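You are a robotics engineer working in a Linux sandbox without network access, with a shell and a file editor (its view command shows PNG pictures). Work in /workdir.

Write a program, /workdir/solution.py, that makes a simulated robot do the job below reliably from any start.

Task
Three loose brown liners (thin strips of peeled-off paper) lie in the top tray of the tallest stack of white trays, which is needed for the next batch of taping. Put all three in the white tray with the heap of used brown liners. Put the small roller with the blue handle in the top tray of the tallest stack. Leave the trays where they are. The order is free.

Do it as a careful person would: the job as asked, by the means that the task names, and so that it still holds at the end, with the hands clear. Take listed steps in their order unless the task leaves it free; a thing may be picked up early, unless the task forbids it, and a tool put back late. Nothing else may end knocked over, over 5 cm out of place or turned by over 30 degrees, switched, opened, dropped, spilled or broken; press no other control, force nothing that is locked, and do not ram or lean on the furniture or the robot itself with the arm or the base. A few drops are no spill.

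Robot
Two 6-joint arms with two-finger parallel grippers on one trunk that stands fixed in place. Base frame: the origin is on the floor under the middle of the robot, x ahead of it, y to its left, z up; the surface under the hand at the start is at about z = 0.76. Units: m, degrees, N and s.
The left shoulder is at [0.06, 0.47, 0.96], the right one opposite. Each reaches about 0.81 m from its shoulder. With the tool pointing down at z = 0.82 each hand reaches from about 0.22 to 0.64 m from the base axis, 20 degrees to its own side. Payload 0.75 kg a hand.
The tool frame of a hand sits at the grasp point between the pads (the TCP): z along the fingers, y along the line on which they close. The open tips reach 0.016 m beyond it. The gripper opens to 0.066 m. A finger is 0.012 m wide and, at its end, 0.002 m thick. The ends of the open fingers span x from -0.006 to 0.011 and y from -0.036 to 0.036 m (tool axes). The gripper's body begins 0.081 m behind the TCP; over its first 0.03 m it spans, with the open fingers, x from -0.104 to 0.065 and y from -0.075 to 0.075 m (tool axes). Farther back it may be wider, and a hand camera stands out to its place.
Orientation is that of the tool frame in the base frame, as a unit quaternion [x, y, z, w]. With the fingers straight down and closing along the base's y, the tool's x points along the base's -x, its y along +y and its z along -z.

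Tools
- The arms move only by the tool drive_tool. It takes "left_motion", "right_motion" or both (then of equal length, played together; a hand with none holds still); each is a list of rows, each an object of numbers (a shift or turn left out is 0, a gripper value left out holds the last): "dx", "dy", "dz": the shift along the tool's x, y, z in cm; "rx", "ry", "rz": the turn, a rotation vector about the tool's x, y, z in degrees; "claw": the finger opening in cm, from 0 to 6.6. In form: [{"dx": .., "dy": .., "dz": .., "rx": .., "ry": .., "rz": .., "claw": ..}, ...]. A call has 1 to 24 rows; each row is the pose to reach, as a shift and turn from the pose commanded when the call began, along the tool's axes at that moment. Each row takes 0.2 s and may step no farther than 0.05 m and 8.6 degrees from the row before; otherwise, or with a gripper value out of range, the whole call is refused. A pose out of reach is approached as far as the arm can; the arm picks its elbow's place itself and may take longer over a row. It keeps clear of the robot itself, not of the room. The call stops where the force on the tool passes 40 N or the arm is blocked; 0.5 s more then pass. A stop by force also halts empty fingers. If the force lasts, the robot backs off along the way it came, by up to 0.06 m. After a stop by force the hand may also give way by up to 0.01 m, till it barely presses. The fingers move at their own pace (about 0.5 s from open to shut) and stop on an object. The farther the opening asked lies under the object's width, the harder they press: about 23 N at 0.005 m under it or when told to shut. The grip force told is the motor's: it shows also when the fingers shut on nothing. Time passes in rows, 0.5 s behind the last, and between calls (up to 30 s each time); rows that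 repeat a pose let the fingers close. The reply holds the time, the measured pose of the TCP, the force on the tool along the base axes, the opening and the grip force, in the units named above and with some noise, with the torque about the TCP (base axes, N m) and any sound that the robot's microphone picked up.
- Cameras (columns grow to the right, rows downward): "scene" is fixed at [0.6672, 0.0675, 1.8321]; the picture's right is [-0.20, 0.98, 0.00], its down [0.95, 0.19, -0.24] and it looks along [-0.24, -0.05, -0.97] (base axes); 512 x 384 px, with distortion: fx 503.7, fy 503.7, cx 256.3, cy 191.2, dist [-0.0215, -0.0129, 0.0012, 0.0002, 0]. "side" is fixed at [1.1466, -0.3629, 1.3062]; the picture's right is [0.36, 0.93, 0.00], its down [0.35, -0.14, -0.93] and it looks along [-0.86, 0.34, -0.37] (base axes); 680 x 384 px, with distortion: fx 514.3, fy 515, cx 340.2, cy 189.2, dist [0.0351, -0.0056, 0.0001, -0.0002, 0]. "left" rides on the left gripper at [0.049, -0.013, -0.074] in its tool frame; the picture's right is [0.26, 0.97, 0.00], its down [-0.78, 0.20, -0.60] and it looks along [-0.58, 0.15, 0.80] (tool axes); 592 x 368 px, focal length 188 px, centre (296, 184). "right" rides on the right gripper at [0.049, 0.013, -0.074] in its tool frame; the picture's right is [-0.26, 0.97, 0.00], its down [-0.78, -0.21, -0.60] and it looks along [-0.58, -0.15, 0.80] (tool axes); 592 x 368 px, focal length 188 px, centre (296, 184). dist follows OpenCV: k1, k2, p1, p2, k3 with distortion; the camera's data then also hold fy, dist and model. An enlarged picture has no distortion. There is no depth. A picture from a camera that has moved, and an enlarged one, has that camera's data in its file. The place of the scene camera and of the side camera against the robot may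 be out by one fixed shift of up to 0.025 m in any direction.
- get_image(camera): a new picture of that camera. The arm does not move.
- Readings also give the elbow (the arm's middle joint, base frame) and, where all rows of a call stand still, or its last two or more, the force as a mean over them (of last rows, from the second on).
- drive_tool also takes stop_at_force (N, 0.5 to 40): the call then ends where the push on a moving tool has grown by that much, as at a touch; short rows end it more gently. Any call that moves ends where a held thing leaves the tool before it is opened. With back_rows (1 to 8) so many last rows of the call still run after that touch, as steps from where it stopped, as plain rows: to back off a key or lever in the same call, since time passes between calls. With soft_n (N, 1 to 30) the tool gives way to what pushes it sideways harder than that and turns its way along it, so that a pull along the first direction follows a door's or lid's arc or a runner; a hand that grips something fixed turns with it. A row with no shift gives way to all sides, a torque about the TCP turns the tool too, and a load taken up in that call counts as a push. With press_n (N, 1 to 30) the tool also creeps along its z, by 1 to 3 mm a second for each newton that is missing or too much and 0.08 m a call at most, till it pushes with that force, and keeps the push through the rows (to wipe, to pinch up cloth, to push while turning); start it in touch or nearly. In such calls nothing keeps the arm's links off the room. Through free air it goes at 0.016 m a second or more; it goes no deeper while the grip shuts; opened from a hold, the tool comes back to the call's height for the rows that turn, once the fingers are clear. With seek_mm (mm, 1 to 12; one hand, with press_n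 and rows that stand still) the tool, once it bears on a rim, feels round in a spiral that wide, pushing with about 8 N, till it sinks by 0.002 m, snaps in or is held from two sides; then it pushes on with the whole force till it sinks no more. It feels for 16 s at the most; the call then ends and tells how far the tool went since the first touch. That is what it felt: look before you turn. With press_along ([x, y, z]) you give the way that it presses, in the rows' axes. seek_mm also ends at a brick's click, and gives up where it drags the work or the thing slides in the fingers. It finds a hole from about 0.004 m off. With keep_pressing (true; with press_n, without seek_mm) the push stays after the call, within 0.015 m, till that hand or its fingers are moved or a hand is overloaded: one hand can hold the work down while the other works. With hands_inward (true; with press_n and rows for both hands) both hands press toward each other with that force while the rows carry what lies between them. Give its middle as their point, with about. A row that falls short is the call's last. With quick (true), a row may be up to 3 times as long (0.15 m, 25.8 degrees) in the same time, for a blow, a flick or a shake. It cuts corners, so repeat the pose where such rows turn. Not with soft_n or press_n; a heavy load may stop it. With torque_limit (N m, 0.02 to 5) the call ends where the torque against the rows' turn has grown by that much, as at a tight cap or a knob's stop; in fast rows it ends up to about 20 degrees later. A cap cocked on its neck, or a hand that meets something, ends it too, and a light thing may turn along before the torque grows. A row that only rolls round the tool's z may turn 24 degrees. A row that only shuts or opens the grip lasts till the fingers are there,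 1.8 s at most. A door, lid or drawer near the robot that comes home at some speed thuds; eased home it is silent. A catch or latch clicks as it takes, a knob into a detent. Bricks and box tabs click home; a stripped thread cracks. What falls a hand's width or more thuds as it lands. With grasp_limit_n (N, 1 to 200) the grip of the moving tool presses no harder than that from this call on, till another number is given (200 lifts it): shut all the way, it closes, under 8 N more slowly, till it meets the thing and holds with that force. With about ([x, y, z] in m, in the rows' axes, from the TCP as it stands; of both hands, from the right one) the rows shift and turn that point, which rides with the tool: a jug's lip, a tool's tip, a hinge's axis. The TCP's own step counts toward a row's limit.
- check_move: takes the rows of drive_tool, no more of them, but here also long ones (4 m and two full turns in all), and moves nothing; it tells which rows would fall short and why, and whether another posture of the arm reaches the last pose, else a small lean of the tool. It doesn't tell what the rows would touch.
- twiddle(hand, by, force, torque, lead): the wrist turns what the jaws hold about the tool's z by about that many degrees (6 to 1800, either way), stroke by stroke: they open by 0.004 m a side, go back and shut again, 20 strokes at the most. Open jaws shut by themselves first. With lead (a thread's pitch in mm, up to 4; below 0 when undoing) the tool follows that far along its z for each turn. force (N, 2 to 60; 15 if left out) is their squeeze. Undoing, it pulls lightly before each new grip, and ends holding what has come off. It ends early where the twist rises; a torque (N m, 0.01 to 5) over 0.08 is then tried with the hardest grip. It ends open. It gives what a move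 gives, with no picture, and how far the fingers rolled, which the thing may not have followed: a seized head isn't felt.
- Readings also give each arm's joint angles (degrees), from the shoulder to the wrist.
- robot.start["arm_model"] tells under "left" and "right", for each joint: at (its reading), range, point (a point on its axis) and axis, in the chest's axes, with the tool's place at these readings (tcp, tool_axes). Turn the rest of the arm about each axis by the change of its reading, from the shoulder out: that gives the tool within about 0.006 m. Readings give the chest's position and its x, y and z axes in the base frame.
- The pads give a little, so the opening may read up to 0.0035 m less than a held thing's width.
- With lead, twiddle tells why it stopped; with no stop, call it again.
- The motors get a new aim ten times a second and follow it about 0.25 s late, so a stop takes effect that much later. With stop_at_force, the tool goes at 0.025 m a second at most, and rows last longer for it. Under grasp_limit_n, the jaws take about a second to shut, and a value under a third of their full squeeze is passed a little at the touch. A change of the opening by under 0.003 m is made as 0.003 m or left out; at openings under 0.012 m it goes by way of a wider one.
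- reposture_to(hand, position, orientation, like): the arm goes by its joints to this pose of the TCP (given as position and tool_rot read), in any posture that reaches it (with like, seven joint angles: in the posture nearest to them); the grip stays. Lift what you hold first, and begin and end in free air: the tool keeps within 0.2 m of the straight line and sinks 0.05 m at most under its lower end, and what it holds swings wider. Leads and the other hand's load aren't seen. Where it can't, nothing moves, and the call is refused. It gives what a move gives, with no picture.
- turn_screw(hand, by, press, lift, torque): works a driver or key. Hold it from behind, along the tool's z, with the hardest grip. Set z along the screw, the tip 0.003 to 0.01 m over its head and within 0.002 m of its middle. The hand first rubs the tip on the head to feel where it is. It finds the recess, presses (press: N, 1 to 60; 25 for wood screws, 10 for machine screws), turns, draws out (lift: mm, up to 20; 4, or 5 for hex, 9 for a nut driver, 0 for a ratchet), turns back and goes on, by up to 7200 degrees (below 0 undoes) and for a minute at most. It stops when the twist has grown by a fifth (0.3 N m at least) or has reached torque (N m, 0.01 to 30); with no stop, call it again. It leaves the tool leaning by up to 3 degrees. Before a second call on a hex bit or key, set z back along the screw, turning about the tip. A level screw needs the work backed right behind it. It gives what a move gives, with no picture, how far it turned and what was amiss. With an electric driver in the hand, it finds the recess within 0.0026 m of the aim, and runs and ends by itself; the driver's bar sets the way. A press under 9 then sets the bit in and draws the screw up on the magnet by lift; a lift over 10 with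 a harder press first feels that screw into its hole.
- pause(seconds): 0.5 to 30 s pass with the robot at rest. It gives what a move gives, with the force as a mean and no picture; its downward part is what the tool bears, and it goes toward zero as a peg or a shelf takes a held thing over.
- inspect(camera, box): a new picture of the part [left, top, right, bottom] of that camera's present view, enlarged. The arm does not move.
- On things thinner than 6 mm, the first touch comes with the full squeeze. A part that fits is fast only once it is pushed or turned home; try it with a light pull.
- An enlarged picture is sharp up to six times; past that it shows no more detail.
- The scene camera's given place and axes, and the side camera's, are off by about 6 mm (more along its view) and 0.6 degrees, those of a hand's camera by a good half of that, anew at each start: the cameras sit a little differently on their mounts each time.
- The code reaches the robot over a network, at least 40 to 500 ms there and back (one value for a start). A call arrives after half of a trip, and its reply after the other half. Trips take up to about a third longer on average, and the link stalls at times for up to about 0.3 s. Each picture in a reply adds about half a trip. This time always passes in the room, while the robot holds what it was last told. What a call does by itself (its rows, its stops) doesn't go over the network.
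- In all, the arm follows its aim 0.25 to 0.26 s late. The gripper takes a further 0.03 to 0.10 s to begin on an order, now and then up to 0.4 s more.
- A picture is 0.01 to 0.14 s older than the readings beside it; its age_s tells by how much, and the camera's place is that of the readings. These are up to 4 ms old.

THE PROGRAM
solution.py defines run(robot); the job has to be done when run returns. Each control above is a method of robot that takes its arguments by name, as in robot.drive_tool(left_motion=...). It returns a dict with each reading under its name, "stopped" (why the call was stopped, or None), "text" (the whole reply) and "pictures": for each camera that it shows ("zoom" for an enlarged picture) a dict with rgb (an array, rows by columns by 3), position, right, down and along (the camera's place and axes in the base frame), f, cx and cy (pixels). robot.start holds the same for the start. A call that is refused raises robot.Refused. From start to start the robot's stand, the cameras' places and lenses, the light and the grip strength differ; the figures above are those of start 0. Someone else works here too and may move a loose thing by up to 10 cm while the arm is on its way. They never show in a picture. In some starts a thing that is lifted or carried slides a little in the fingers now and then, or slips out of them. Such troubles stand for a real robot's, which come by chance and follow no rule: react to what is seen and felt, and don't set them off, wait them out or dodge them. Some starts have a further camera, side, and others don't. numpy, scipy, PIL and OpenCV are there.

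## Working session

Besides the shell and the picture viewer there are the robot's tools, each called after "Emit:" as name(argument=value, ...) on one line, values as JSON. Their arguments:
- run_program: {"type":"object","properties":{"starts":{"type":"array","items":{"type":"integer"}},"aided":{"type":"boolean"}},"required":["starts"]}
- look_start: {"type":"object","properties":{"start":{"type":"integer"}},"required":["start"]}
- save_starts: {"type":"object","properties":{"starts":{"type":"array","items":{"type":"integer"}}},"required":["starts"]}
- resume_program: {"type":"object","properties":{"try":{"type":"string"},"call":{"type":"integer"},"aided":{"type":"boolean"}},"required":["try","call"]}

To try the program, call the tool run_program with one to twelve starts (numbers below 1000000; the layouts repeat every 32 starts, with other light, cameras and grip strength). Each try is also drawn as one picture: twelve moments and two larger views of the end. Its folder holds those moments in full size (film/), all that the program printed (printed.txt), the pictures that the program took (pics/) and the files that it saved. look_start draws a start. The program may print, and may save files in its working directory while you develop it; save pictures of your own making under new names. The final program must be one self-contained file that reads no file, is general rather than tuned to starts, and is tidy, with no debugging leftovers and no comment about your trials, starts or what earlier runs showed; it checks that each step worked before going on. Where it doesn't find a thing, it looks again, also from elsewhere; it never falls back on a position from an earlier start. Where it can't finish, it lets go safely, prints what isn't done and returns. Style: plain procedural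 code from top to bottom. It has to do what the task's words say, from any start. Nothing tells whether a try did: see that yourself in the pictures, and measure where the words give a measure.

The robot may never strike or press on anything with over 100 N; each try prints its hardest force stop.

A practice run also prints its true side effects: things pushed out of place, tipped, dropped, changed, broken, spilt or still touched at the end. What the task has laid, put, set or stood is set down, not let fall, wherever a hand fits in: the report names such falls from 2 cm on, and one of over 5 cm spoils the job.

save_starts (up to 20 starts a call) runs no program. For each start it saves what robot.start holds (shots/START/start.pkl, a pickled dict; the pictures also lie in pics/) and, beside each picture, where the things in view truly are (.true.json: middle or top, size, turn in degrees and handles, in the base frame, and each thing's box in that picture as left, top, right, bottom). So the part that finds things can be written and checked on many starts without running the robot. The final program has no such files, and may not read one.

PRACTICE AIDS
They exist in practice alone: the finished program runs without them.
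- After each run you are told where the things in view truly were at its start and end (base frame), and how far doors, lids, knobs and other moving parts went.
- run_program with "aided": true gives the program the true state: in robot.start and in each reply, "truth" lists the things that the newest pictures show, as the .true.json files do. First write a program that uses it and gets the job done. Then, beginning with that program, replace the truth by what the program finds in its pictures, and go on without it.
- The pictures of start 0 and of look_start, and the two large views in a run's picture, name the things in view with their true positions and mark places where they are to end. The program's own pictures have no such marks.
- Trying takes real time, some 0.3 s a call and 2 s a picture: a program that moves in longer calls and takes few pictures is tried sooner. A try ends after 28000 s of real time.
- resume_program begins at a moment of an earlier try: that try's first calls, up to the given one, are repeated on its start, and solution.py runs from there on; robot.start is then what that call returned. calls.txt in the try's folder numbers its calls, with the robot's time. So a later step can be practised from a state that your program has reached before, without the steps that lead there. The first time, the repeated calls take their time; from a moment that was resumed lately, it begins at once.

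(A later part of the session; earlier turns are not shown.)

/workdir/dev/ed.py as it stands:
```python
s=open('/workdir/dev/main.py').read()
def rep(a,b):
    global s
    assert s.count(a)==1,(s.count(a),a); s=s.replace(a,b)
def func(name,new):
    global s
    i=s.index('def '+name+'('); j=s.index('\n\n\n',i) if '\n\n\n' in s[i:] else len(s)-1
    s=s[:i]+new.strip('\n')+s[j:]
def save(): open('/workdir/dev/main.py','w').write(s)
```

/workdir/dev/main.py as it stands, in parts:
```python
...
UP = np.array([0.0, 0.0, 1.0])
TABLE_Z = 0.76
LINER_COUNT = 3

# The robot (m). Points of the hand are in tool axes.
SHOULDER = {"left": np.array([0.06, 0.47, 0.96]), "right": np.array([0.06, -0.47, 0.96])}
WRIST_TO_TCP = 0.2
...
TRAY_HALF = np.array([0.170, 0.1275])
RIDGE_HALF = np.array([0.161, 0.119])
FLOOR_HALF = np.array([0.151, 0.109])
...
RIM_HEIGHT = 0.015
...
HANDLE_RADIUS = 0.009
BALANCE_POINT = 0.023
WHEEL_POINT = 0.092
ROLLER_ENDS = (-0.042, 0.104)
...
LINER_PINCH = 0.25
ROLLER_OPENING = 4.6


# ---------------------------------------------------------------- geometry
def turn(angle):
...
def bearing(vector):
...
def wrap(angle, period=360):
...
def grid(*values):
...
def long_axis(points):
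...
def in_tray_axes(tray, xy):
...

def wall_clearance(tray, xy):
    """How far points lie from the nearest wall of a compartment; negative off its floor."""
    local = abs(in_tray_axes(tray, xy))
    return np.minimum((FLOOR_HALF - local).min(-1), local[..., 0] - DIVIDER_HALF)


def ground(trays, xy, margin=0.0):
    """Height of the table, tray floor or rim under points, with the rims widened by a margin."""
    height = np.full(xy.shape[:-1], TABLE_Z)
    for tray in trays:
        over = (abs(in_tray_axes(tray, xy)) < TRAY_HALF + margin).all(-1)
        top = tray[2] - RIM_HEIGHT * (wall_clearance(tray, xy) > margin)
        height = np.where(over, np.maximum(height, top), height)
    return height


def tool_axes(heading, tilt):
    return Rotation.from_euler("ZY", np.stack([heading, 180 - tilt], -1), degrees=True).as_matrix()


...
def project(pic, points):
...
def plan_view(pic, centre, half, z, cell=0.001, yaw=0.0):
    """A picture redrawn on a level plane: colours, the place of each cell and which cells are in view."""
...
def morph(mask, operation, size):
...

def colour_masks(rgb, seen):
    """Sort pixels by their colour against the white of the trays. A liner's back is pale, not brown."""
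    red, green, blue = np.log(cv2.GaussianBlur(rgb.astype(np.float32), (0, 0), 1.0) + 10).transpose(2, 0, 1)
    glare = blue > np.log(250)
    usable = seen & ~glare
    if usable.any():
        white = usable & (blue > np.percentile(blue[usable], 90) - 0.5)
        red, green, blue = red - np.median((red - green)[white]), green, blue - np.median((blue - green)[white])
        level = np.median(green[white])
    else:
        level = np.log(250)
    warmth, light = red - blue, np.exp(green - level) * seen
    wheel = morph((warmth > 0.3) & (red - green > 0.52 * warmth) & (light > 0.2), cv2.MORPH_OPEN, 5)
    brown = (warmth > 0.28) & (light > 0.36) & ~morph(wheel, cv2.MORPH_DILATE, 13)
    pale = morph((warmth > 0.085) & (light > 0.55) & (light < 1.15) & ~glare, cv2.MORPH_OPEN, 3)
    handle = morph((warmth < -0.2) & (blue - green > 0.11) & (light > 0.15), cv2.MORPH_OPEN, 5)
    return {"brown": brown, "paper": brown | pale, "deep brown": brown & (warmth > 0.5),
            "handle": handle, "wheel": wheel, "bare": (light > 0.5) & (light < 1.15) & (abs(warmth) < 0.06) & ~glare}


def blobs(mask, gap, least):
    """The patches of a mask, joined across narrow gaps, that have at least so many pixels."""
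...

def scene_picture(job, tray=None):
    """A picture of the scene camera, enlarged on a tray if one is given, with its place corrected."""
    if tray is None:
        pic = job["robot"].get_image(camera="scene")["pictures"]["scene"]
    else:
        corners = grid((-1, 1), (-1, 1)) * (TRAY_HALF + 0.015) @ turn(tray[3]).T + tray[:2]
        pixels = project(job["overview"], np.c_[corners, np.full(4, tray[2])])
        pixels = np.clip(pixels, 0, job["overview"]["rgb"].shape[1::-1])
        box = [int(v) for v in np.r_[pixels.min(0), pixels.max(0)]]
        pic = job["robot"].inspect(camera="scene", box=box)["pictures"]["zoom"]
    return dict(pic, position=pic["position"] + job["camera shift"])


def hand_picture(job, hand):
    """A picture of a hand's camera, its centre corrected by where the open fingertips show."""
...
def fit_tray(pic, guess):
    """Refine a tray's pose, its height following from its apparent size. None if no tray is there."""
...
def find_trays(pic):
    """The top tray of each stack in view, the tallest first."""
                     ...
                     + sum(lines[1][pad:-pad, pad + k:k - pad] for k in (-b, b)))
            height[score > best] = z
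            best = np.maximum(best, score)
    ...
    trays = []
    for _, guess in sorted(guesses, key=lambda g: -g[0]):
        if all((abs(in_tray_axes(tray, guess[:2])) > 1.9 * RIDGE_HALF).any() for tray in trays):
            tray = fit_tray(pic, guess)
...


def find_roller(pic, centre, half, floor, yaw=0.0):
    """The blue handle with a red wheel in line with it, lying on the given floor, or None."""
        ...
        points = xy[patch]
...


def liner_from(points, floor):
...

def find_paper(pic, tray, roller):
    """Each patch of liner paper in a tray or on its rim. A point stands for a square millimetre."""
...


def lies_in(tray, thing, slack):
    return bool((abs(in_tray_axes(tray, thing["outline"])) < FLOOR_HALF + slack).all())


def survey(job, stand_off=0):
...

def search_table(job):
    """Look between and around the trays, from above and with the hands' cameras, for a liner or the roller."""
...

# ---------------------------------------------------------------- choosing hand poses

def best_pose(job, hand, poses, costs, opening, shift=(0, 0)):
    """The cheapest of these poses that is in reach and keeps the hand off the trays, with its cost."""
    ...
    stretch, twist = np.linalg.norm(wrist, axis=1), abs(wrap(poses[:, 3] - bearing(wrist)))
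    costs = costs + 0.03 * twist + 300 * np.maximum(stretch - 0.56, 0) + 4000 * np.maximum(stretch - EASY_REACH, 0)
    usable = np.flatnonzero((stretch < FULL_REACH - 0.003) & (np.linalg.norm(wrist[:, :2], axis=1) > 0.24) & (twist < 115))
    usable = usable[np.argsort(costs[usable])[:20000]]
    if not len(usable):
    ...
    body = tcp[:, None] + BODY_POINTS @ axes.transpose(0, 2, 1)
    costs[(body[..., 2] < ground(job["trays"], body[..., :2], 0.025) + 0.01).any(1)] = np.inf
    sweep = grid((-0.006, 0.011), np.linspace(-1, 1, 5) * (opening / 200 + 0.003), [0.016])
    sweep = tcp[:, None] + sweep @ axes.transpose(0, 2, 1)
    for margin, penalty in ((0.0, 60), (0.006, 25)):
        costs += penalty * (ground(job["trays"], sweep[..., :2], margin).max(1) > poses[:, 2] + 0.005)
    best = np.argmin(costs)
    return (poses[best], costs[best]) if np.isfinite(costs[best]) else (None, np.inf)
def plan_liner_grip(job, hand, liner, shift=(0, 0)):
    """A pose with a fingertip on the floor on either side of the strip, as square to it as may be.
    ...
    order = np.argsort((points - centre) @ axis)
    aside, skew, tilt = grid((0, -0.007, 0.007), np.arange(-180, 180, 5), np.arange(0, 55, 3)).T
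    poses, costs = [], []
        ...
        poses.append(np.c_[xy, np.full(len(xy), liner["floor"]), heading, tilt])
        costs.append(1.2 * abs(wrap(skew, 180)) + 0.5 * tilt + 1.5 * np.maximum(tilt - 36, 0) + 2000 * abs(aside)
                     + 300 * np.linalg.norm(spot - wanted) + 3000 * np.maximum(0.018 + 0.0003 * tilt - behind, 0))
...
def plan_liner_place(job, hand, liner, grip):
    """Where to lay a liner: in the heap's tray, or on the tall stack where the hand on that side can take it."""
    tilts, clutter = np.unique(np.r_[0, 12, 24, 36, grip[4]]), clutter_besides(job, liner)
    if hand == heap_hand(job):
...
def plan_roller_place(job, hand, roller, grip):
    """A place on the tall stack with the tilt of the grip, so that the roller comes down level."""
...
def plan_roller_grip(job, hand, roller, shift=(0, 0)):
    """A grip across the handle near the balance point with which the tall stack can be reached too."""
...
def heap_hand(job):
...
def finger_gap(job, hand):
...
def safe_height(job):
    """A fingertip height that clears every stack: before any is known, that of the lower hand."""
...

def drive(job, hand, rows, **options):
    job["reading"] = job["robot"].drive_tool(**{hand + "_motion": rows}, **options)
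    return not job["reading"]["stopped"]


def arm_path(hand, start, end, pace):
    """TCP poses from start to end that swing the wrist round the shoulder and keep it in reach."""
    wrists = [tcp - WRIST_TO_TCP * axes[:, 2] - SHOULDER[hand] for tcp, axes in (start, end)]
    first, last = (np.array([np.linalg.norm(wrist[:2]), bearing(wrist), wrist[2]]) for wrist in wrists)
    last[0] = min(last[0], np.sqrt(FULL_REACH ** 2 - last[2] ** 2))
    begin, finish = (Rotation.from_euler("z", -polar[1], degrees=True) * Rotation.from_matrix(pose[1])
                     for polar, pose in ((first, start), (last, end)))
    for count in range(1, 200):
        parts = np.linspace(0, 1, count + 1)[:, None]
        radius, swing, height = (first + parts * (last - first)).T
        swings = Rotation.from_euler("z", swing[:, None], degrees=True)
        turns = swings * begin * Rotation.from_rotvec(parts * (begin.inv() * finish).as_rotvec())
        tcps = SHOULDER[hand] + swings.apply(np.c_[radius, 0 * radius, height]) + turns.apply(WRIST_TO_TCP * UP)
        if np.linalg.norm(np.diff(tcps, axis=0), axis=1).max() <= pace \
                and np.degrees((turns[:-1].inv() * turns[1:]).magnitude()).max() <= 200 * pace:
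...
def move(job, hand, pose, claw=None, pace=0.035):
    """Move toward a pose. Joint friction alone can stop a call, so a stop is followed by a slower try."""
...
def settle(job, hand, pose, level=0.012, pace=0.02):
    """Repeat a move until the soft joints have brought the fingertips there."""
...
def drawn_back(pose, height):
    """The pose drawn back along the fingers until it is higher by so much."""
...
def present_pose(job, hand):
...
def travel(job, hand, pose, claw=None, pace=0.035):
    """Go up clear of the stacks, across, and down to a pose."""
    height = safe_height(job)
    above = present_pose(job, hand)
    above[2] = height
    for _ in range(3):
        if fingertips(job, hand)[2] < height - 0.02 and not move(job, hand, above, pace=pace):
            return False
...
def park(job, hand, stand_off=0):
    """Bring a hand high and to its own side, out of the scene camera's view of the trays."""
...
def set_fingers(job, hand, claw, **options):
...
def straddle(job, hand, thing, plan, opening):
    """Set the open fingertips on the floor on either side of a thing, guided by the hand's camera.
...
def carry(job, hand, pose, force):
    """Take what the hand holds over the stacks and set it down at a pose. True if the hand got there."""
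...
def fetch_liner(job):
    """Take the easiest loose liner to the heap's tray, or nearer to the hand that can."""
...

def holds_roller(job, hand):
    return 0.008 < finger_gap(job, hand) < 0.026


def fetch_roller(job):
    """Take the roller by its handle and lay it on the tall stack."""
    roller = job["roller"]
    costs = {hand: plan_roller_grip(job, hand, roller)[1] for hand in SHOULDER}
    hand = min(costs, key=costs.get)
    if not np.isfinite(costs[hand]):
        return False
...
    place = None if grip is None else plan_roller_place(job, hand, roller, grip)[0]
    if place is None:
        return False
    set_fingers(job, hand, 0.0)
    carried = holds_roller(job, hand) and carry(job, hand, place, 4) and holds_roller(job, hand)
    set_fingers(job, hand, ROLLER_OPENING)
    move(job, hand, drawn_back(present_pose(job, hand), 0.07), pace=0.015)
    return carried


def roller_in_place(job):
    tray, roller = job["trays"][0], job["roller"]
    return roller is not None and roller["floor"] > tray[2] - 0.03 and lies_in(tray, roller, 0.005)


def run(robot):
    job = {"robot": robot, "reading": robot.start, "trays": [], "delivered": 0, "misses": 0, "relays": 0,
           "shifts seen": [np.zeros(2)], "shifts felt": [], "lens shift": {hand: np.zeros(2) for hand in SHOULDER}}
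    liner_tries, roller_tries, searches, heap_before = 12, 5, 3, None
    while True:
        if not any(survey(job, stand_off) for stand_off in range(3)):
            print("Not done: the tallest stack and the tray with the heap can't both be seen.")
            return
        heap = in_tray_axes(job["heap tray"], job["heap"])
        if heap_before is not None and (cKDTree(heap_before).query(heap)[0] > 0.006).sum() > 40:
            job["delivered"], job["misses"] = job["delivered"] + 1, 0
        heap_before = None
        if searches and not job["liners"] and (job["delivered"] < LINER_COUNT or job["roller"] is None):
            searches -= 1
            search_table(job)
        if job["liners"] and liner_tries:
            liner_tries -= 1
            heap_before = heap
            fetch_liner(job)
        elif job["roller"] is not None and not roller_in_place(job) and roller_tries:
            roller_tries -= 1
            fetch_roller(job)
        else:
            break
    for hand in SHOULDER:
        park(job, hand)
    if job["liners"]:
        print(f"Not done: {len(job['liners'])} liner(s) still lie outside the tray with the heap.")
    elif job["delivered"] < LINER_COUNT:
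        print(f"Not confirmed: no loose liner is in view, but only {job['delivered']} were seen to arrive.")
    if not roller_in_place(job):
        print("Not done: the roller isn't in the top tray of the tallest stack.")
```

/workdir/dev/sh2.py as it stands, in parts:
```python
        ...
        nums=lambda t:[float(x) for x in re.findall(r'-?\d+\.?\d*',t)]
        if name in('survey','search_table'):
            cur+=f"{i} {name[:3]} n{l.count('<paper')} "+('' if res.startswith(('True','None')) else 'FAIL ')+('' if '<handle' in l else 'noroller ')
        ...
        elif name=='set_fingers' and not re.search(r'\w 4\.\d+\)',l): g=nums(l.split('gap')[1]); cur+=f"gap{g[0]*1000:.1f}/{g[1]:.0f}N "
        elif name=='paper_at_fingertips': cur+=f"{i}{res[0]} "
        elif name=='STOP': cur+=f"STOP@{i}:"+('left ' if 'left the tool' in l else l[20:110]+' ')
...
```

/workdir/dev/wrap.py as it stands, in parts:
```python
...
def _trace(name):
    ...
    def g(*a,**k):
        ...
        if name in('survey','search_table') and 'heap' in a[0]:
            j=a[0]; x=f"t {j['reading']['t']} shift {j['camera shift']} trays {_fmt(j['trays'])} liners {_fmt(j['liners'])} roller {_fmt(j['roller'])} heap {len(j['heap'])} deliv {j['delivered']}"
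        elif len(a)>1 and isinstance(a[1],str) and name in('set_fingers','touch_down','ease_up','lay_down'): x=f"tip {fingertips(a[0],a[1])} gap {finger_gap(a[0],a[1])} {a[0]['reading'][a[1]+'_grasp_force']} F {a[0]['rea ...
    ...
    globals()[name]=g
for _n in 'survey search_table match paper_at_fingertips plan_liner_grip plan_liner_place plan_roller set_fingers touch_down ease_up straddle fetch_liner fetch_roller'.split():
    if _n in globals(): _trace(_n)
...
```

View /workdir/view/a.png

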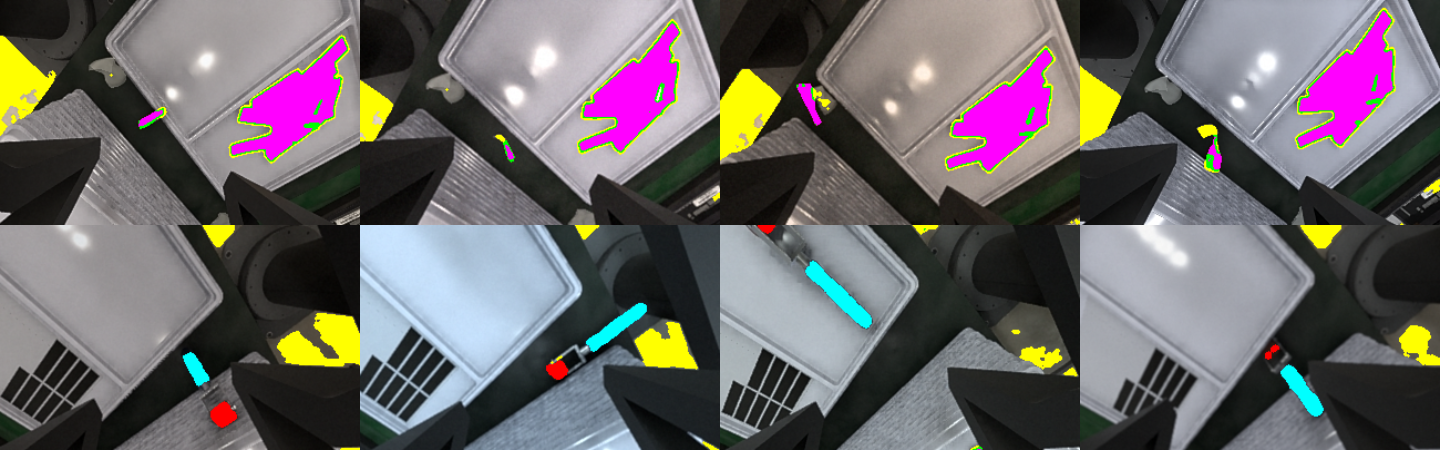

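```bash
cd /workdir && cp dev/main.py dev/main_v3.py && python - <<'E'
import sys; sys.path.insert(0,'dev')
from ed import *
# --- finding
rep('''def tool_axes(heading, tilt):''','''def in_sight(trays, eye, xy, z):
    """Which points at one height aren't hidden from a camera by the top of a taller stack."""
    clear = np.ones(xy.shape[:-1], bool)
    for tray in trays:
        if tray[2] > z + 0.04:
            crossing = xy + (eye[:2] - xy) * (tray[2] - z) / (eye[2] - z)
            clear &= ~covers(tray, crossing, TRAY_HALF)
    return clear


def tool_axes(heading, tilt):''')
rep('''def wall_clearance(tray, xy):''','''def covers(tray, xy, half):
    return (abs(in_tray_axes(tray, xy)) < half).all(-1)


def wall_clearance(tray, xy):''')
rep('''        over = (abs(in_tray_axes(tray, xy)) < TRAY_HALF + margin).all(-1)
''','')
rep("np.where(over, np.max","np.where(covers(tray, xy, TRAY_HALF + margin), np.max")
rep("if all((abs(in_tray_axes(tray, guess[:2])) > 1.9 * RIDGE_HALF).any() for tray in trays):","if not any(covers(tray, guess[:2], 1.9 * RIDGE_HALF) for tray in trays):")
func('find_roller','''
def roller_outline(middle, heading):
    return middle + grid(ROLLER_ENDS, (-0.014, 0.014)) @ turn(heading).T


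def find_roller(pic, tray):
    """The blue handle with a red wheel in line with it, lying in this tray, or None."""
    floor = tray[2] - RIM_HEIGHT
    rgb, xy, seen = plan_view(pic, tray, TRAY_HALF + 0.06, floor + HANDLE_RADIUS, yaw=tray[3])
    masks = colour_masks(rgb, seen)
    for patch in blobs(masks["handle"], 9, 400):
        points = xy[patch]
        axis = long_axis(points)
        along = (points - points.mean(0)) @ axis
        middle = points.mean(0) + axis * (along.min() + along.max()) / 2
        for way in (axis, -axis):
            wheel = np.linalg.norm(xy[masks["wheel"]] - middle - WHEEL_POINT * way, axis=1) < 0.025
            if 0.05 < np.ptp(along) < 0.11 and wheel.sum() > 40 and covers(tray, middle + BALANCE_POINT * way, TRAY_HALF):
                return {"colour": "handle", "points": points, "floor": floor, "height": HANDLE_RADIUS,
                        "middle": middle, "way": way, "outline": roller_outline(middle, bearing(way))}
    return None
''')
func('find_paper','''
def find_paper(pic, tray, trays, roller):
    """Each patch of liner paper in a tray or across its rim. A point stands for a square millimetre."""
    floor = tray[2] - RIM_HEIGHT
    rgb, xy, seen = plan_view(pic, tray, TRAY_HALF + 0.03, floor + 0.002, yaw=tray[3])
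    seen &= in_sight(trays, pic["position"], xy, floor)
    inside = covers(tray, xy, RIDGE_HALF)
    masks = colour_masks(rgb, seen, inside)
    paper = np.where(wall_clearance(tray, xy) > 0, masks["paper"], masks["deep brown"])
    if roller is not None:
        local = (xy - roller["outline"].mean(0)) @ turn(bearing(roller["way"]))
        paper &= (abs(local) > (0.085, 0.025)).any(-1) | masks["deep brown"]
    paper = morph(paper, cv2.MORPH_OPEN, 3)
    patches = blobs(paper | morph(paper, cv2.MORPH_CLOSE, 31) & ~masks["bare"], 7, 50)
    return [liner_from(xy[morph(patch, cv2.MORPH_CLOSE, 15)], floor) for patch in patches
            if (patch & inside & masks["brown"]).sum() > 20 or (patch & inside & paper).sum() > 200]


def find_strays(pic, trays, centre, half):
    """The liners that lie on the table, outside all trays."""
    rgb, xy, seen = plan_view(pic, centre, half, TABLE_Z + 0.008)
    masks = colour_masks(rgb, seen)
    strays = []
    for patch in blobs(morph(masks["brown"], cv2.MORPH_OPEN, 3), 15, 80):
        middle = xy[patch].mean(0)
        if patch.sum() < 3500 and masks["deep brown"][patch].mean() > 0.3 \\
                and in_sight(trays, pic["position"], middle, TABLE_Z) \\
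                and not any(covers(tray, middle, RIDGE_HALF) for tray in trays):
            strays.append(liner_from(xy[morph(patch, cv2.MORPH_CLOSE, 21)], TABLE_Z))
    return strays


def triangulate(pics, colour, centre, half):
    """Where the sight lines of several pictures to the largest patch of a colour meet, or None."""
    level, planes, offsets = TABLE_Z + 0.06, [], []
    for pic in pics:
        rgb, xy, seen = plan_view(pic, centre, half, level)
        patches = blobs(colour_masks(rgb, seen)[colour], 9, 40)
        if not patches:
            return None
        ray = np.r_[xy[max(patches, key=np.sum)].mean(0), level] - pic["position"]
        planes.append(np.eye(3) - np.outer(ray, ray) / (ray @ ray))
        offsets.append(planes[-1] @ pic["position"])
    point = np.linalg.solve(sum(planes), sum(offsets))
    return point if np.linalg.norm(planes[0] @ point - offsets[0]) < 0.012 and abs(point[2] - level) < 0.13 else None
''')
s_=None
import ed
i=ed.s.index('def lies_in('); j=ed.s.index('def survey('); ed.s=ed.s[:i]+ed.s[j:]
i=ed.s.index('def search_table('); j=ed.s.index('# ---------------------------------------------------------------- choosing'); ed.s=ed.s[:i]+ed.s[j:]
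rep("def colour_masks(rgb, seen):","def colour_masks(rgb, seen, sample=True):")
rep("usable = seen & ~glare","usable = seen & sample & ~glare")
func('scene_picture','''
def fixed_picture(job, camera, tray=None):
    """A picture of a fixed camera, enlarged on a tray if one is given, with its place corrected."""
    if tray is None:
        pic = job["robot"].get_image(camera=camera)["pictures"][camera]
    else:
        corners = grid((-1, 1), (-1, 1)) * (TRAY_HALF + 0.03) @ turn(tray[3]).T + tray[:2]
        pixels = project(job["overview"], np.c_[corners, np.full(4, tray[2])])
        pixels = np.clip(pixels, 0, job["overview"]["rgb"].shape[1::-1])
        box = [int(v) for v in np.r_[pixels.min(0), pixels.max(0)]]
        pic = job["robot"].inspect(camera=camera, box=box)["pictures"]["zoom"]
    return dict(pic, position=pic["position"] + job["camera shift"])
''')
func('survey','''
def survey(job, camera, stand_off):
    """Move the arms out of the view and find the trays (the tall stack first), the loose liners and the roller."""
    for hand in SHOULDER:
        park(job, hand, stand_off)
    job["camera shift"] = np.r_[np.median(job["shifts seen"], 0), np.median(job["shifts felt"] or [0])]
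    job["overview"] = fixed_picture(job, camera)
    trays = find_trays(job["overview"])
    trays += [known for known in job["trays"] if not any(covers(tray, known[:2], TRAY_HALF) for tray in trays)]
    pics = [fixed_picture(job, camera, tray) for tray in trays]
    closer = [fit_tray(pic, tray) for pic, tray in zip(pics, trays)]
    trays = [tray if fit is None else fit for tray, fit in zip(trays, closer)]
    rollers = [find_roller(pic, tray) for pic, tray in zip(pics, trays)]
    paper = [find_paper(pic, tray, job["trays"][:1], roller) for pic, tray, roller in zip(pics, trays, rollers)]
    sizes = [max([len(patch["points"]) for patch in patches], default=0) for patches in paper]
    if max(sizes, default=0) < HEAP_AREA:
        return False
    heap = int(np.argmax(sizes))
    if job["trays"]:
        stacks = [tray for tray in trays if covers(job["trays"][0], tray[:2], TRAY_HALF)]
    else:
        stacks = [tray for tray, size in zip(trays, sizes) if size and tray[2] > trays[heap][2] + 0.08]
    if not stacks:
        return False
    stack = stacks[0]
    job["trays"] = [stack] + [np.r_[tray[:2], min(tray[2], stack[2] - 0.08), tray[3]] for tray in trays if tray is not stack]
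    job["heap tray"], job["heap"], job["liners"] = trays[heap], np.zeros((0, 2)), []
    job["roller"] = next((roller for roller in rollers if roller is not None), None)
    for index, patches in enumerate(paper):
        for patch in patches:
            points = patch["points"]
            if index == heap and (len(points) >= HEAP_AREA or covers(trays[heap], points, RIDGE_HALF).mean() > 0.85):
                job["heap"] = np.vstack([job["heap"], points])
            else:
                job["liners"].append(patch)
    return True
''')
rep("LINER_COUNT = 3\n","LINER_COUNT = 3\nHEAP_AREA = 4000  # mm^2, more than any single liner covers\n")
# --- poses
rep("(twist < 115)","(twist < 150)")
rep("costs = costs + 0.03 * twist + 300","costs = costs + 0.03 * twist + 0.5 * np.maximum(twist - 110, 0)\n    costs += 300")
rep('''    costs[(body[..., 2] < ground(job["trays"], body[..., :2], 0.025) + 0.01).any(1)] = np.inf
''','''    costs[(body[..., 2] < ground(job["trays"], body[..., :2], 0.025) + 0.01).any(1)] = np.inf
    costs += 60 * (body[..., 2] < ground(job["trays"], body[..., :2], 0.045) - 0.01).any(1)
''')
rep('''    for margin, penalty in ((0.0, 60), (0.006, 25)):
        costs += penalty * (ground(job["trays"], sweep[..., :2], margin).max(1) > poses[:, 2] + 0.005)
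''','''    for margin, step, penalty in ((0.0, 0.005, 60), (0.006, 0.005, 25), (0.006, 0.03, np.inf)):
        costs[ground(job["trays"], sweep[..., :2], margin).max(1) > poses[:, 2] + step] += penalty
''')
rep("[:20000]]","[:60000]]")
rep('''    aside, skew, tilt = grid((0, -0.007, 0.007), np.arange(-180, 180, 5), np.arange(0, 55, 3)).T''',
'''    aside, skew, tilt = grid((0, -0.007, 0.007), np.arange(-180, 180, 5), np.r_[-33:0:9, 0:55:3]).T''')
rep("costs.append(1.2 * abs(wrap(skew, 180)) + 0.5 * tilt + 1.5","costs.append(1.2 * abs(wrap(skew, 180)) + 0.5 * abs(tilt) + 1.5")
# --- path
rep('''    begin, finish = (Rotation.from_euler("z", -polar[1], degrees=True) * Rotation.from_matrix(pose[1])
                     for polar, pose in ((first, start), (last, end)))
''','''    # Turns are taken from the untwisted hand, so that the last joint never goes round the back.
    begin, finish = (Rotation.from_matrix(tool_axes(polar[1], 0).T @ pose[1]).as_rotvec()
                     for polar, pose in ((first, start), (last, end)))
''')
rep('''        swings = Rotation.from_euler("z", swing[:, None], degrees=True)
        turns = swings * begin * Rotation.from_rotvec(parts * (begin.inv() * finish).as_rotvec())
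        tcps = SHOULDER[hand] + swings.apply(np.c_[radius, 0 * radius, height]) + turns.apply(WRIST_TO_TCP * UP)
''','''        turns = Rotation.from_matrix(tool_axes(swing, 0 * swing)) * Rotation.from_rotvec(begin + parts * (finish - begin))
        tcps = SHOULDER[hand] + np.c_[radius[:, None] * turn(swing)[:, :, 0], height] + turns.apply(WRIST_TO_TCP * UP)
''')
func('drive','''
def drive(job, hand, rows, **options):
    """Play rows on one hand. False if the call was stopped or refused."""
    try:
        job["reading"] = job["robot"].drive_tool(**{hand + "_motion": rows}, **options)
    except job["robot"].Refused:
        return False
    return not job["reading"]["stopped"]
''')
# --- steps
rep('''def holds_roller(job, hand):
    return 0.008 < finger_gap(job, hand) < 0.026
''','''def look_beside_stack(job, hand, distance):
    """Two hand pictures of the table at some distance to this hand's side of the tall stack, and their middle."""
    stack, side = job["trays"][0], np.sign(SHOULDER[hand][1])
    yaw, pics = wrap(stack[3], 90), []
    for ahead in (-0.14, -0.05):
        xy = stack[:2] + turn(yaw) @ (ahead, side * distance)
        travel(job, hand, np.r_[xy, safe_height(job), yaw - 80 * side, 0], FULL_OPENING)
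        pics.append(hand_picture(job, hand))
    return pics, stack[:2] + turn(yaw) @ (0, side * distance)


def search_liners(job):
    """Look for liners on the table: from above, then with the hands' cameras into the gaps beside the tall stack."""
    strays = find_strays(job["overview"], job["trays"], job["trays"][0], (0.22, 0.45))
    for hand in sorted(SHOULDER, key=lambda hand: hand != heap_hand(job)):
        if not strays:
            pics, centre = look_beside_stack(job, hand, 0.17)
            strays = max((find_strays(pic, job["trays"], centre, (0.22, 0.12)) for pic in pics), key=len)
    return strays


def search_roller(job):
    """Look for the roller with the hands' cameras. Gives the hand, the middle of the handle and the way to the wheel."""
    for hand in sorted(SHOULDER, key=lambda hand: hand == heap_hand(job)):
        for distance in (0.16, 0.23, 0.3, 0.37):
            pics, centre = look_beside_stack(job, hand, distance)
            handle, wheel = (triangulate(pics, colour, centre, (0.24, 0.16)) for colour in ("handle", "wheel"))
            if handle is not None and wheel is not None and abs(np.linalg.norm(wheel - handle) - WHEEL_POINT) < 0.04:
                return hand, handle, (wheel - handle) / np.linalg.norm(wheel - handle)
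    return None


def holds_roller(job, hand):
    return 0.005 < finger_gap(job, hand) < 0.035


def deliver_roller(job, hand, place):
    """Shut the fingers on the roller and set it down at a place. True if it stayed in them till then."""
    set_fingers(job, hand, 0.0)
    carried = holds_roller(job, hand)
    if carried:
        above = present_pose(job, hand)
        above[2] = safe_height(job)
        move(job, hand, above, pace=0.022)
        carried = holds_roller(job, hand) and carry(job, hand, place, 4) and holds_roller(job, hand)
    set_fingers(job, hand, ROLLER_OPENING)
    move(job, hand, drawn_back(present_pose(job, hand), 0.07), pace=0.015)
    return carried
''')
rep("ROLLER_OPENING = 4.6\n","ROLLER_OPENING = 4.6\nFULL_OPENING = 6.6\n")
func('fetch_roller','''
def fetch_roller(job):
    """Take the roller by its handle from a tray's floor to the tall stack. True if it was set down there."""
    roller = job["roller"]
    cost, hand = min((plan_roller_grip(job, hand, roller)[1], hand) for hand in SHOULDER)
    job["misses"] += 1
    if not np.isfinite(cost):
        return False
    grip = straddle(job, hand, roller, lambda shift: plan_roller_grip(job, hand, roller, shift)[0], ROLLER_OPENING)
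    place = None if grip is None else plan_roller_place(job, hand, roller, grip)[0]
    if place is None:
        return False
    job["misses"] = 0
    return deliver_roller(job, hand, place)


def fetch_leaning_roller(job):
    """The same for a roller that doesn't lie on a tray's floor. It swings level in the fingers as it is set down."""
    found = search_roller(job)
    if found is None:
        return False
    hand, middle, way = found
    heading, tilt = grid(np.arange(-180, 180, 10), np.arange(0, 55, 6)).T
    axes = tool_axes(heading, tilt)
    tips = middle + BALANCE_POINT * way * (way[2] > -0.3) + 0.018 * axes[:, :, 2]
    tips[:, 2] = np.maximum(tips[:, 2], TABLE_Z)
    costs = 200 * abs(axes[:, :, 1] @ way) + 100 * abs(axes[:, :, 2] @ way)
    grip = best_pose(job, hand, np.c_[tips, heading, tilt], costs, FULL_OPENING)[0]
    if grip is None:
        return False
    wheel_heading = grip[3] + 180 * (tool_axes(grip[3], grip[4])[:, 0] @ way > 0)
    roller = {"outline": roller_outline(grip[:2] - 0.012 * turn(wheel_heading)[:, 0], wheel_heading)}
    place = plan_roller_place(job, hand, roller, np.r_[grip[:4], 0])[0]
    before = drawn_back(grip, 0.05 * np.cos(np.radians(grip[4])))
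    if place is None or not (travel(job, hand, before, FULL_OPENING) and settle(job, hand, before, level=0.005)):
        return False
    settle(job, hand, grip, level=0.008, pace=0.008)
    return deliver_roller(job, hand, place)
''')
rep('''        above = present_pose(job, hand)
        above[2] = safe_height(job)
        move(job, hand, above, pace=0.022)
''','''        here = present_pose(job, hand)
        move(job, hand, np.r_[here[:2], safe_height(job), here[3:]], pace=0.022)
        if abs(here[4] - place[4]) > 10:
            move(job, hand, np.r_[here[:2], safe_height(job), here[3], place[4]], pace=0.022)
''')
func('roller_in_place','''
def roller_in_place(job):
    stack, roller = job["trays"][0], job["roller"]
    return roller is not None and roller["floor"] > stack[2] - 0.03 and covers(stack, roller["outline"], FLOOR_HALF + 0.005).all()


def look_round(job):
    """Survey the bench; failing that, again with the arms farther aside, and with the side camera if there is one."""
    views = [("scene", 0), ("scene", 1), ("scene", 2), ("side", 2)]
    return any(survey(job, *view) for view in views if view[0] in job["robot"].start["pictures"])


def clear_liners(job):
    """Bring the loose liners to the heap's tray one by one. Returns how many were seen to arrive."""
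    arrived = 0
    for _ in range(5 * LINER_COUNT):
        if not job["liners"] and arrived < LINER_COUNT:
            job["liners"] = search_liners(job)
        if not job["liners"] or job["misses"] > 6:
            break
        before = cKDTree(in_tray_axes(job["heap tray"], job["heap"]))
        fetch_liner(job)
        if not look_round(job):
            break
        if (before.query(in_tray_axes(job["heap tray"], job["heap"]))[0] > 0.006).sum() > 40:
            arrived, job["misses"] = arrived + 1, 0
    return arrived


def stow_roller(job):
    """Bring the roller to the tall stack, again if it slips on the way, until it is seen to lie there."""
    job["misses"] = 0
    for _ in range(6):
        on_a_floor = job["roller"] is not None and job["misses"] < 3
        set_down = fetch_roller(job) if on_a_floor else fetch_leaning_roller(job)
        if not look_round(job) or set_down and roller_in_place(job):
            break
''')
func('run','''
def run(robot):
    job = {"robot": robot, "reading": robot.start, "trays": [], "misses": 0, "relays": 0,
           "shifts seen": [np.zeros(2)], "shifts felt": [], "lens shift": {hand: np.zeros(2) for hand in SHOULDER}}
    if not look_round(job):
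        print("Not done: the tallest stack and the tray with the heap can't both be seen.")
        return
    arrived = clear_liners(job)
    left_over = len(job["liners"])
    stow_roller(job)
    if left_over or job["liners"]:
        print(f"Not done: {left_over or len(job['liners'])} liner(s) still lie outside the tray with the heap.")
    elif arrived < LINER_COUNT:
        print(f"Not confirmed: no loose liner is in view, but only {arrived} were seen to arrive.")
    if not roller_in_place(job):
        print("Not done: the roller isn't in the top tray of the tallest stack.")
''')
save()
w=open('dev/wrap.py').read()
w=w.replace("'survey search_table match paper_at_fingertips plan_liner_grip plan_liner_place plan_roller set_fingers touch_down ease_up straddle fetch_liner fetch_roller'","'survey search_liners search_roller triangulate match left_behind plan_liner_grip plan_liner_place plan_roller_grip plan_roller_place set_fingers touch_down ease_up straddle fetch_liner fetch_roller fetch_leaning_roller'").replace(" deliv {j['delivered']}","").replace("in('survey','search_table')","in('survey',)")
open('dev/wrap.py','w').write(w)
w=open('dev/sh2.py').read()
w=w.replace("elif name=='paper_at_fingertips': cur+=f\"{i}{res[0]} \"","elif name=='left_behind': cur+=f'{i}LEFT ' if res[0]=='T' else ''\n        elif name.startswith('search_'): cur+=f'{i} {name} {res} '")
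open('dev/sh2.py','w').write(w)
E
cat dev/main.py dev/wrap.py > solution.py; python -c "import solution"; tail -2 runs/011_start1/calls.txt; tail -1 runs/011_start11/calls.txt
```

```text
63 118.3 s get_image
64 122.6 s drive_tool
73 139.6 s drive_tool
```

```bash
cd /workdir && python - <<'E'
import sys; sys.path.insert(0,'dev')
from ed import *
rep('find_paper(pic, tray, job["trays"][:1], roller)','find_paper(pic, tray, trays, roller)')
save()
E
cat dev/main.py dev/wrap.py > solution.py; cat > dev/t8.py <<'E'
import sys,pickle,time; sys.path.insert(0,'dev')
import main; from main import *
np.set_printoptions(precision=3,suppress=True,linewidth=200)
main.park=lambda *a:None
for s in (1,3,7,11):
    L=pickle.load(open(f'runs/011_start{s}/log.pkl','rb'))
    k=max(i for i,(n,kw,r) in enumerate(L) if n=='get_image' and kw['camera']=='scene')
    class R:
        i=k-1
        def __getattr__(s,n):
            def f(**kw): R.i+=1; return L[R.i][2]
            return f
    job={"robot": R(), "trays": [], "misses": 0, "relays": 0,"shifts seen": [np.zeros(2)], "shifts felt": []}
    print(s,survey(job,'scene',0),[(l['points'].mean(0),len(l['points'])) for l in job['liners']])
    st=find_strays(job['overview'],job['trays'],job['trays'][0],(0.22,0.45)); print('  scene',[(l['points'].mean(0),len(l['points'])) for l in st])
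    p=[r['pictures']['left'] for n,kw,r in L if n=='get_image' and kw['camera']=='left'][-1]
    st=find_strays(p,job['trays'],job['trays'][0][:2]+(0,0.17),(0.22,0.12)); print('  hand',[(l['points'].mean(0),len(l['points'])) for l in st])
    for l in st:
        t=time.time(); g,c=plan_liner_grip(job,'left',l); print('  ',g,c,g is not None and plan_liner_place(job,'left',l,g),round(time.time()-t,1))
E
python dev/t8.py
```

```text
1 True [(array([ 0.381, -0.077]), 1591), (array([ 0.541, -0.005]), 2436), (array([0.399, 0.16 ]), 373)]
  scene [(array([0.399, 0.153]), 486)]
  hand []Traceback (most recent call last):
  File "/workdir/dev/t8.py", line 14, in <module>
    print(s,survey(job,'scene',0),[(l['points'].mean(0),len(l['points'])) for l in job['liners']])
                                                                                   ~~~^^^^^^^^^^
KeyError: 'liners'
```

```bash
cd /workdir && python - <<'E'
import sys,pickle,time; sys.path.insert(0,'dev')
from main import *
np.set_printoptions(precision=3,suppress=True,linewidth=200)
L=pickle.load(open(f'runs/011_start3/log.pkl','rb'))
k=max(i for i,(n,kw,r) in enumerate(L) if n=='get_image' and kw['camera']=='scene')
tr=find_trays(L[k][2]['pictures']['scene']); print(tr,[L[k+i][1] for i in range(1,5)])
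for i,t in enumerate(tr):
    p=L[k+1+i][2]['pictures']['zoom']; print(fit_tray(p,t),[len(x['points']) for x in find_paper(p,t,tr,None)])
E
grep survey runs/011_start3/out.txt | cut -c1-250
```

```text
[array([ 0.42 , -0.001,  0.927, -2.864]), array([0.488, 0.573, 0.925, 1.395]), array([ 0.425, -0.327,  0.803,  2.232]), array([ 0.419,  0.319,  0.774, -1.607])] [{'camera': 'scene', 'box': [370, 7, 512, 185], 'tag': 'scenez'}, {'camera': 'scene', 'box': [149, 118, 382, 347], 'tag': 'scenez'}, {'camera': 'scene', 'box': [30, 232, 255, 384], 'tag': 'scenez'}, {'camera': 'scene', 'box': [268, 81, 460, 255], 'tag': 'scenez'}]
None []
None []
[ 0.426 -0.327  0.804  2.13 ] []
[ 0.42   0.317  0.777 -1.696] [13469]
8 survey () -> True t 10.5 shift [0. 0. 0.] trays ([ 0.418 0. 0.927 -2.804] [0.487 0.579 0.887 1.355] [ 0.424 -0.328 0.804 1.833] [ 0.42 0.318 0.775 -1.721]) liners (<paper [0.338 0.043] z0.912 n1364> <paper [ 0.336 -0.045] z0.912 n1621> <paper [0.49
56 survey () -> True t 112.2 shift [ 0.003 -0.002  0.01 ] trays ([ 0.423 -0.002 0.935 -2.86 ] [0.493 0.554 0.895 1.353] [ 0.428 -0.329 0.814 2.108] [ 0.422 0.317 0.784 -1.721]) liners (<paper [ 0.341 -0.047] z0.920 n1631> <paper [0.499 0.029] z0.920 
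```

```bash
cd /workdir && python - <<'E'
import sys; sys.path.insert(0,'dev')
from ed import *
rep('''    stack = stacks[0]
    job["trays"] = [stack] + [np.r_[tray[:2], min(tray[2], stack[2] - 0.08), tray[3]] for tray in trays if tray is not stack]
''','''    # A larger kind of tray is fitted too high, so none that seems to rival the tall stack is kept.
    job["trays"] = stacks[:1] + [tray for tray in trays if tray[2] < stacks[0][2] - 0.06]
''')
save()
E
cat dev/main.py dev/wrap.py > solution.py
python - <<'E'
s=open('/workdir/dev/t8.py').read()
s=s.replace("def f(**kw): R.i+=1; return L[R.i][2]","def f(**kw): return L[k][2] if 'box' not in kw else min((x for x in L[k:k+5] if x[0]=='inspect'),key=lambda x:np.abs(np.array(x[1]['box'])-kw['box']).sum())[2]").replace("for l in st:\n        t=","for l in st+job['liners'][2:]:\n        t=")
open('/workdir/dev/t8.py','w').write(s)
E
python dev/t8.py
```

```text
1 True [(array([ 0.381, -0.077]), 1591), (array([ 0.541, -0.005]), 2436), (array([0.399, 0.16 ]), 373)]
  scene [(array([0.399, 0.153]), 486)]
  hand []
   [  0.4     0.166   0.754  83.189 -24.   ] 104.48932307384332 [  0.392   0.313   0.754 -42.909 -24.   ] 2.6
3 True [(array([ 0.339, -0.046]), 1632), (array([0.496, 0.03 ]), 2425)]
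  scene []
  hand [(array([0.391, 0.167]), 431)]
   [  0.39    0.167   0.76   98.143 -33.   ] 155.74341580250714 [  0.341   0.359   0.762 -21.696 -33.   ] 2.7
7 True [(array([ 0.338, -0.077]), 1624), (array([0.488, 0.013]), 2496)]
  scene [(array([0.246, 0.126]), 685)]
  hand [(array([0.262, 0.129]), 764)]
   [  0.266   0.127   0.76  317.663  48.   ] 116.85653093521 [  0.31    0.246   0.758 -76.399  36.   ] 2.7
11 True [(array([0.39 , 0.013]), 1367), (array([ 0.398, -0.076]), 1695)]
  scene [(array([0.415, 0.119]), 898)]
  hand [(array([0.41 , 0.108]), 1043)]
   None inf False 1.1
```

```bash
cd /workdir && python - <<'E'
import sys; sys.path.insert(0,'dev')
from ed import *
rep('''            strays.append(liner_from(xy[morph(patch, cv2.MORPH_CLOSE, 21)], TABLE_Z))
''','''            # One that leans on the tall stack seems nearer to it than its foot is.
            local = in_tray_axes(trays[0], middle)
            overlap = TRAY_HALF + 0.022 - abs(local)
            push = turn(trays[0][3]) @ (np.sign(local) * (overlap == overlap.min()) * max(overlap.min(), 0))
            strays.append(liner_from(xy[morph(patch, cv2.MORPH_CLOSE, 21)] + push, TABLE_Z))
''')
rep("np.r_[0, 12, 24, 36, grip[4]]","np.r_[0, 12, 24, 36, max(grip[4], 0)]")
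save()
E
cat dev/main.py dev/wrap.py > solution.py; python dev/t8.py | tail -1
```

```text
   [  0.403   0.131   0.76   93.099 -33.   ] 132.78215771251251 [  0.359   0.258   0.765 -84.83    0.   ] 2.6
```

Emit:
resume_program(try="011_start11", call=73)

```text
start 11: the program ran to its end; ended at 140 s after 0 calls; force stops 0; side effects: roller was dropped, not set down; tape roller was let fall 18 cm into its place; picture: runs/012_start11/film.png
truly, at the start (base frame, m): used liner middle [0.386, 0.013, 0.92], its own corners [[0.399, 0.038, 0.922], [0.359, 0.005, 0.92], [0.373, -0.012, 0.92], [0.413, 0.022, 0.922]], 100% lying open; liner tray middle [0.434, 0.299, 0.768], turned -85.0 degrees; used liner middle [0.545, 0.02, 0.921], its own corners [[0.499, 0.043, 0.919], [0.576, -0.019, 0.926], [0.59, -0.002, 0.926], [0.513, 0.06, 0.919]], 100% lying open; used liner middle [0.395, -0.076, 0.921], its own corners [[0.387, -0.043, 0.92], [0.381, -0.106, 0.924], [0.403, -0.108, 0.924], [0.409, -0.045, 0.92]], 100% lying open; tape roller middle [0.43, -0.319, 0.811], turned -84.0 degrees; work tray middle [0.472, -0.021, 0.925], turned -86.0 degrees; battery tray middle [0.471, -0.021, 0.912], turned -86.0 degrees; battery tray middle [0.472, -0.02, 0.899], turned -86.0 degrees; battery tray middle [0.472, -0.02, 0.886], turned -86.0 degrees; battery tray middle [0.473, -0.02, 0.873], turned -86.0 degrees; battery tray middle [0.472, -0.02, 0.86], turned -86.0 degrees; battery tray middle [0.471, -0.02, 0.847], turned -86.0 degrees; used liner middle [0.469, 0.367, 0.77], its own corners [[0.453, 0.392, 0.767], [0.464, 0.339, 0.777], [0.485, 0.343, 0.776], [0.475, 0.397, 0.765]], 100% lying open; used liner middle [0.469, 0.353, 0.77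], its own corners [[0.448, 0.377, 0.768], [0.47, 0.322, 0.776], [0.49, 0.33, 0.774], [0.469, 0.385, 0.767]], 100% lying open; used liner middle [0.455, 0.377, 0.766], its own corners [[0.435, 0.406, 0.766], [0.454, 0.342, 0.769], [0.475, 0.347, 0.767], [0.456, 0.412, 0.763]], 100% lying open; battery tray middle [0.472, -0.02, 0.834], turned -86.0 degrees
truly, at the end (base frame, m): used liner middle [0.388, 0.014, 0.92], its own corners [[0.401, 0.04, 0.922], [0.361, 0.006, 0.919], [0.375, -0.011, 0.919], [0.415, 0.023, 0.922]], 100% lying open; liner tray middle [0.434, 0.299, 0.768], turned -85.0 degrees; used liner middle [0.401, 0.135, 0.771], its own corners [[0.435, 0.113, 0.785], [0.382, 0.138, 0.788], [0.368, 0.137, 0.771], [0.417, 0.101, 0.784]], 60% lying open; used liner middle [0.398, -0.075, 0.92], its own corners [[0.39, -0.042, 0.92], [0.383, -0.105, 0.923], [0.405, -0.107, 0.923], [0.412, -0.044, 0.92]], 100% lying open; tape roller middle [0.411, -0.191, 0.827], turned -81.0 degrees; work tray middle [0.475, -0.019, 0.925], turned -85.0 degrees; large tray middle [0.436, 0.671, 0.795], turned -82.0 degrees; laid tape strip middle [0.316, 0.916, 0.86], turned -86.0 degrees; large battery tray middle [0.436, 0.672, 0.781], turned -82.0 degrees; large battery tray middle [0.435, 0.672, 0.768], turned -82.0 degrees; plain battery pack middle [0.273, 0.965, 0.857], turned -86.0 degrees; left tray middle [0.381, 0.96, 0.859], turned -86.0 degrees; battery tray middle [0.381, 0.96, 0.846], turned -86.0 degrees; laid tape strip middle [0.481, 0.912, 0.86], turned -86.0 degrees; backing paper middle [0.273, 1.002, 0.862], its own corners [[0.297, 1.178, 0.815], [0.147, 0.864, 0.834], [0.247, 0.81, 0.869], [0.407, 1.128, 0.834]], 98% lying open; lead of pack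 b one zero one middle [0.505, 0.891, 0.856], turned to -0.8 degrees (shut 0.0, open 90.0)
truly, parts that move: roller wheel turns from 0 (shut) to 360 (open) degrees: -0 at the start, -0.2 to 541.5 on the way, 541.5 at the end; lead of pack b one zero one turns from 0 (shut) to 90 (open) degrees: -0.8 at the start, -0.8 to -0.8 on the way, -0.8 at the end; left margin of the part-used tape sheet turns from 0 (shut) to 90 (open) degrees: -0 at the start, -0 to -0 on the way, -0 at the end
Not done: the tallest stack and the tray with the heap can't both be seen.
```

Emit:
resume_program(try="011_start1", call=64)

```text
start 1: the program ran to its end; ended at 123 s after 0 calls; force stops 0; side effects: roller was dropped, not set down; tape roller was let fall 18 cm into its place; picture: runs/013_start1/film.png
truly, at the start (base frame, m): used liner middle [0.392, 0.023, 0.92], its own corners [[0.409, 0.046, 0.922], [0.364, 0.018, 0.92], [0.376, -0.001, 0.92], [0.421, 0.027, 0.922]], 100% lying open; liner tray middle [0.482, 0.299, 0.768], turned -93.0 degrees; used liner middle [0.551, 0.006, 0.921], its own corners [[0.509, 0.035, 0.919], [0.576, -0.037, 0.926], [0.592, -0.023, 0.926], [0.525, 0.05, 0.919]], 100% lying open; used liner middle [0.388, -0.067, 0.921], its own corners [[0.386, -0.033, 0.92], [0.37, -0.095, 0.924], [0.391, -0.1, 0.924], [0.407, -0.039, 0.92]], 100% lying open; tape roller middle [0.388, -0.313, 0.811], turned -92.0 degrees; work tray middle [0.472, -0.023, 0.925], turned -94.0 degrees; battery tray middle [0.471, -0.023, 0.912], turned -94.0 degrees; battery tray middle [0.472, -0.023, 0.899], turned -94.0 degrees; battery tray middle [0.473, -0.023, 0.886], turned -94.0 degrees; battery tray middle [0.473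, -0.023, 0.873], turned -94.0 degrees; battery tray middle [0.473, -0.023, 0.86], turned -94.0 degrees; battery tray middle [0.472, -0.023, 0.847], turned -95.0 degrees; battery tray middle [0.473, -0.023, 0.834], turned -95.0 degrees; battery tray middle [0.474, -0.023, 0.821], turned -94.0 degrees; battery tray middle [0.473, -0.023, 0.808], turned -95.0 degrees; battery tray middle [0.472, -0.023, 0.795], turned -94.0 degrees
truly, at the end (base frame, m): used liner middle [0.411, 0.166, 0.774], its own corners [[0.411, 0.141, 0.766], [0.415, 0.186, 0.793], [0.42, 0.19, 0.783], [0.413, 0.143, 0.761]], 57% lying open; liner tray middle [0.482, 0.299, 0.768], turned -93.0 degrees; used liner middle [0.553, 0.005, 0.921], its own corners [[0.512, 0.034, 0.919], [0.578, -0.039, 0.926], [0.595, -0.024, 0.926], [0.528, 0.049, 0.919]], 100% lying open; used liner middle [0.391, -0.069, 0.921], its own corners [[0.389, -0.035, 0.92], [0.373, -0.096, 0.924], [0.394, -0.102, 0.924], [0.41, -0.041, 0.92]], 100% lying open; tape roller middle [0.373, -0.182, 0.827], turned 90.0 degrees; work tray middle [0.475, -0.025, 0.925], turned -95.0 degrees; swollen battery pack middle [0.457, -0.566, 0.765], turned 0.0 degrees; large tray middle [0.539, 0.666, 0.795], turned -90.0 degrees; large battery tray middle [0.538, 0.667, 0.781], turned -90.0 degrees; laid tape strip middle [0.509, -0.527, 0.766], turned 0.0 degrees; large battery tray middle [0.537, 0.667, 0.768], turned -90.0 degrees; side tray middle [0.205, 0.849, 0.698], turned -6.0 degrees; lead of pack b one one one middle [0.531, -0.504, 0.762], turned to -0.0 degrees (shut 0.0, open 90.0); backing paper middle [0.426, 1.017, 0.862], its own corners [[0.475, 1.187, 0.815], [0.281, 0.899, 0.834], [0.372, 0.831, 0.869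], [0.577, 1.123, 0.834]], 98% lying open; finished tray middle [0.466, -0.357, 0.807], turned -89.0 degrees
truly, parts that move: roller wheel turns from 0 (shut) to 360 (open) degrees: -0 at the start, -0.7 to 8266.3 on the way, 8266.3 at the end; lead of pack b one one one turns from 0 (shut) to 90 (open) degrees: -0 at the start, -0 to -0 on the way, -0 at the end; left margin of the part-used tape sheet turns from 0 (shut) to 90 (open) degrees: -0 at the start, -0 to -0 on the way, -0 at the end
Not done: the tallest stack and the tray with the heap can't both be seen.
```

```bash
cd /workdir && python - <<'E'
import sys; sys.path.insert(0,'dev')
from ed import *
rep('''    views = [("scene", 0), ("scene", 1), ("scene", 2), ("side", 2)]
    return any(survey(job, *view) for view in views if view[0] in job["robot"].start["pictures"])
''','''    if any(survey(job, "scene", stand_off) for stand_off in range(3)):
        return True
    return "side" in job["robot"].start["pictures"] and survey(job, "side", 2)
''')
save()
E
cat dev/main.py dev/wrap.py > solution.py
```

```text
(no output)
```

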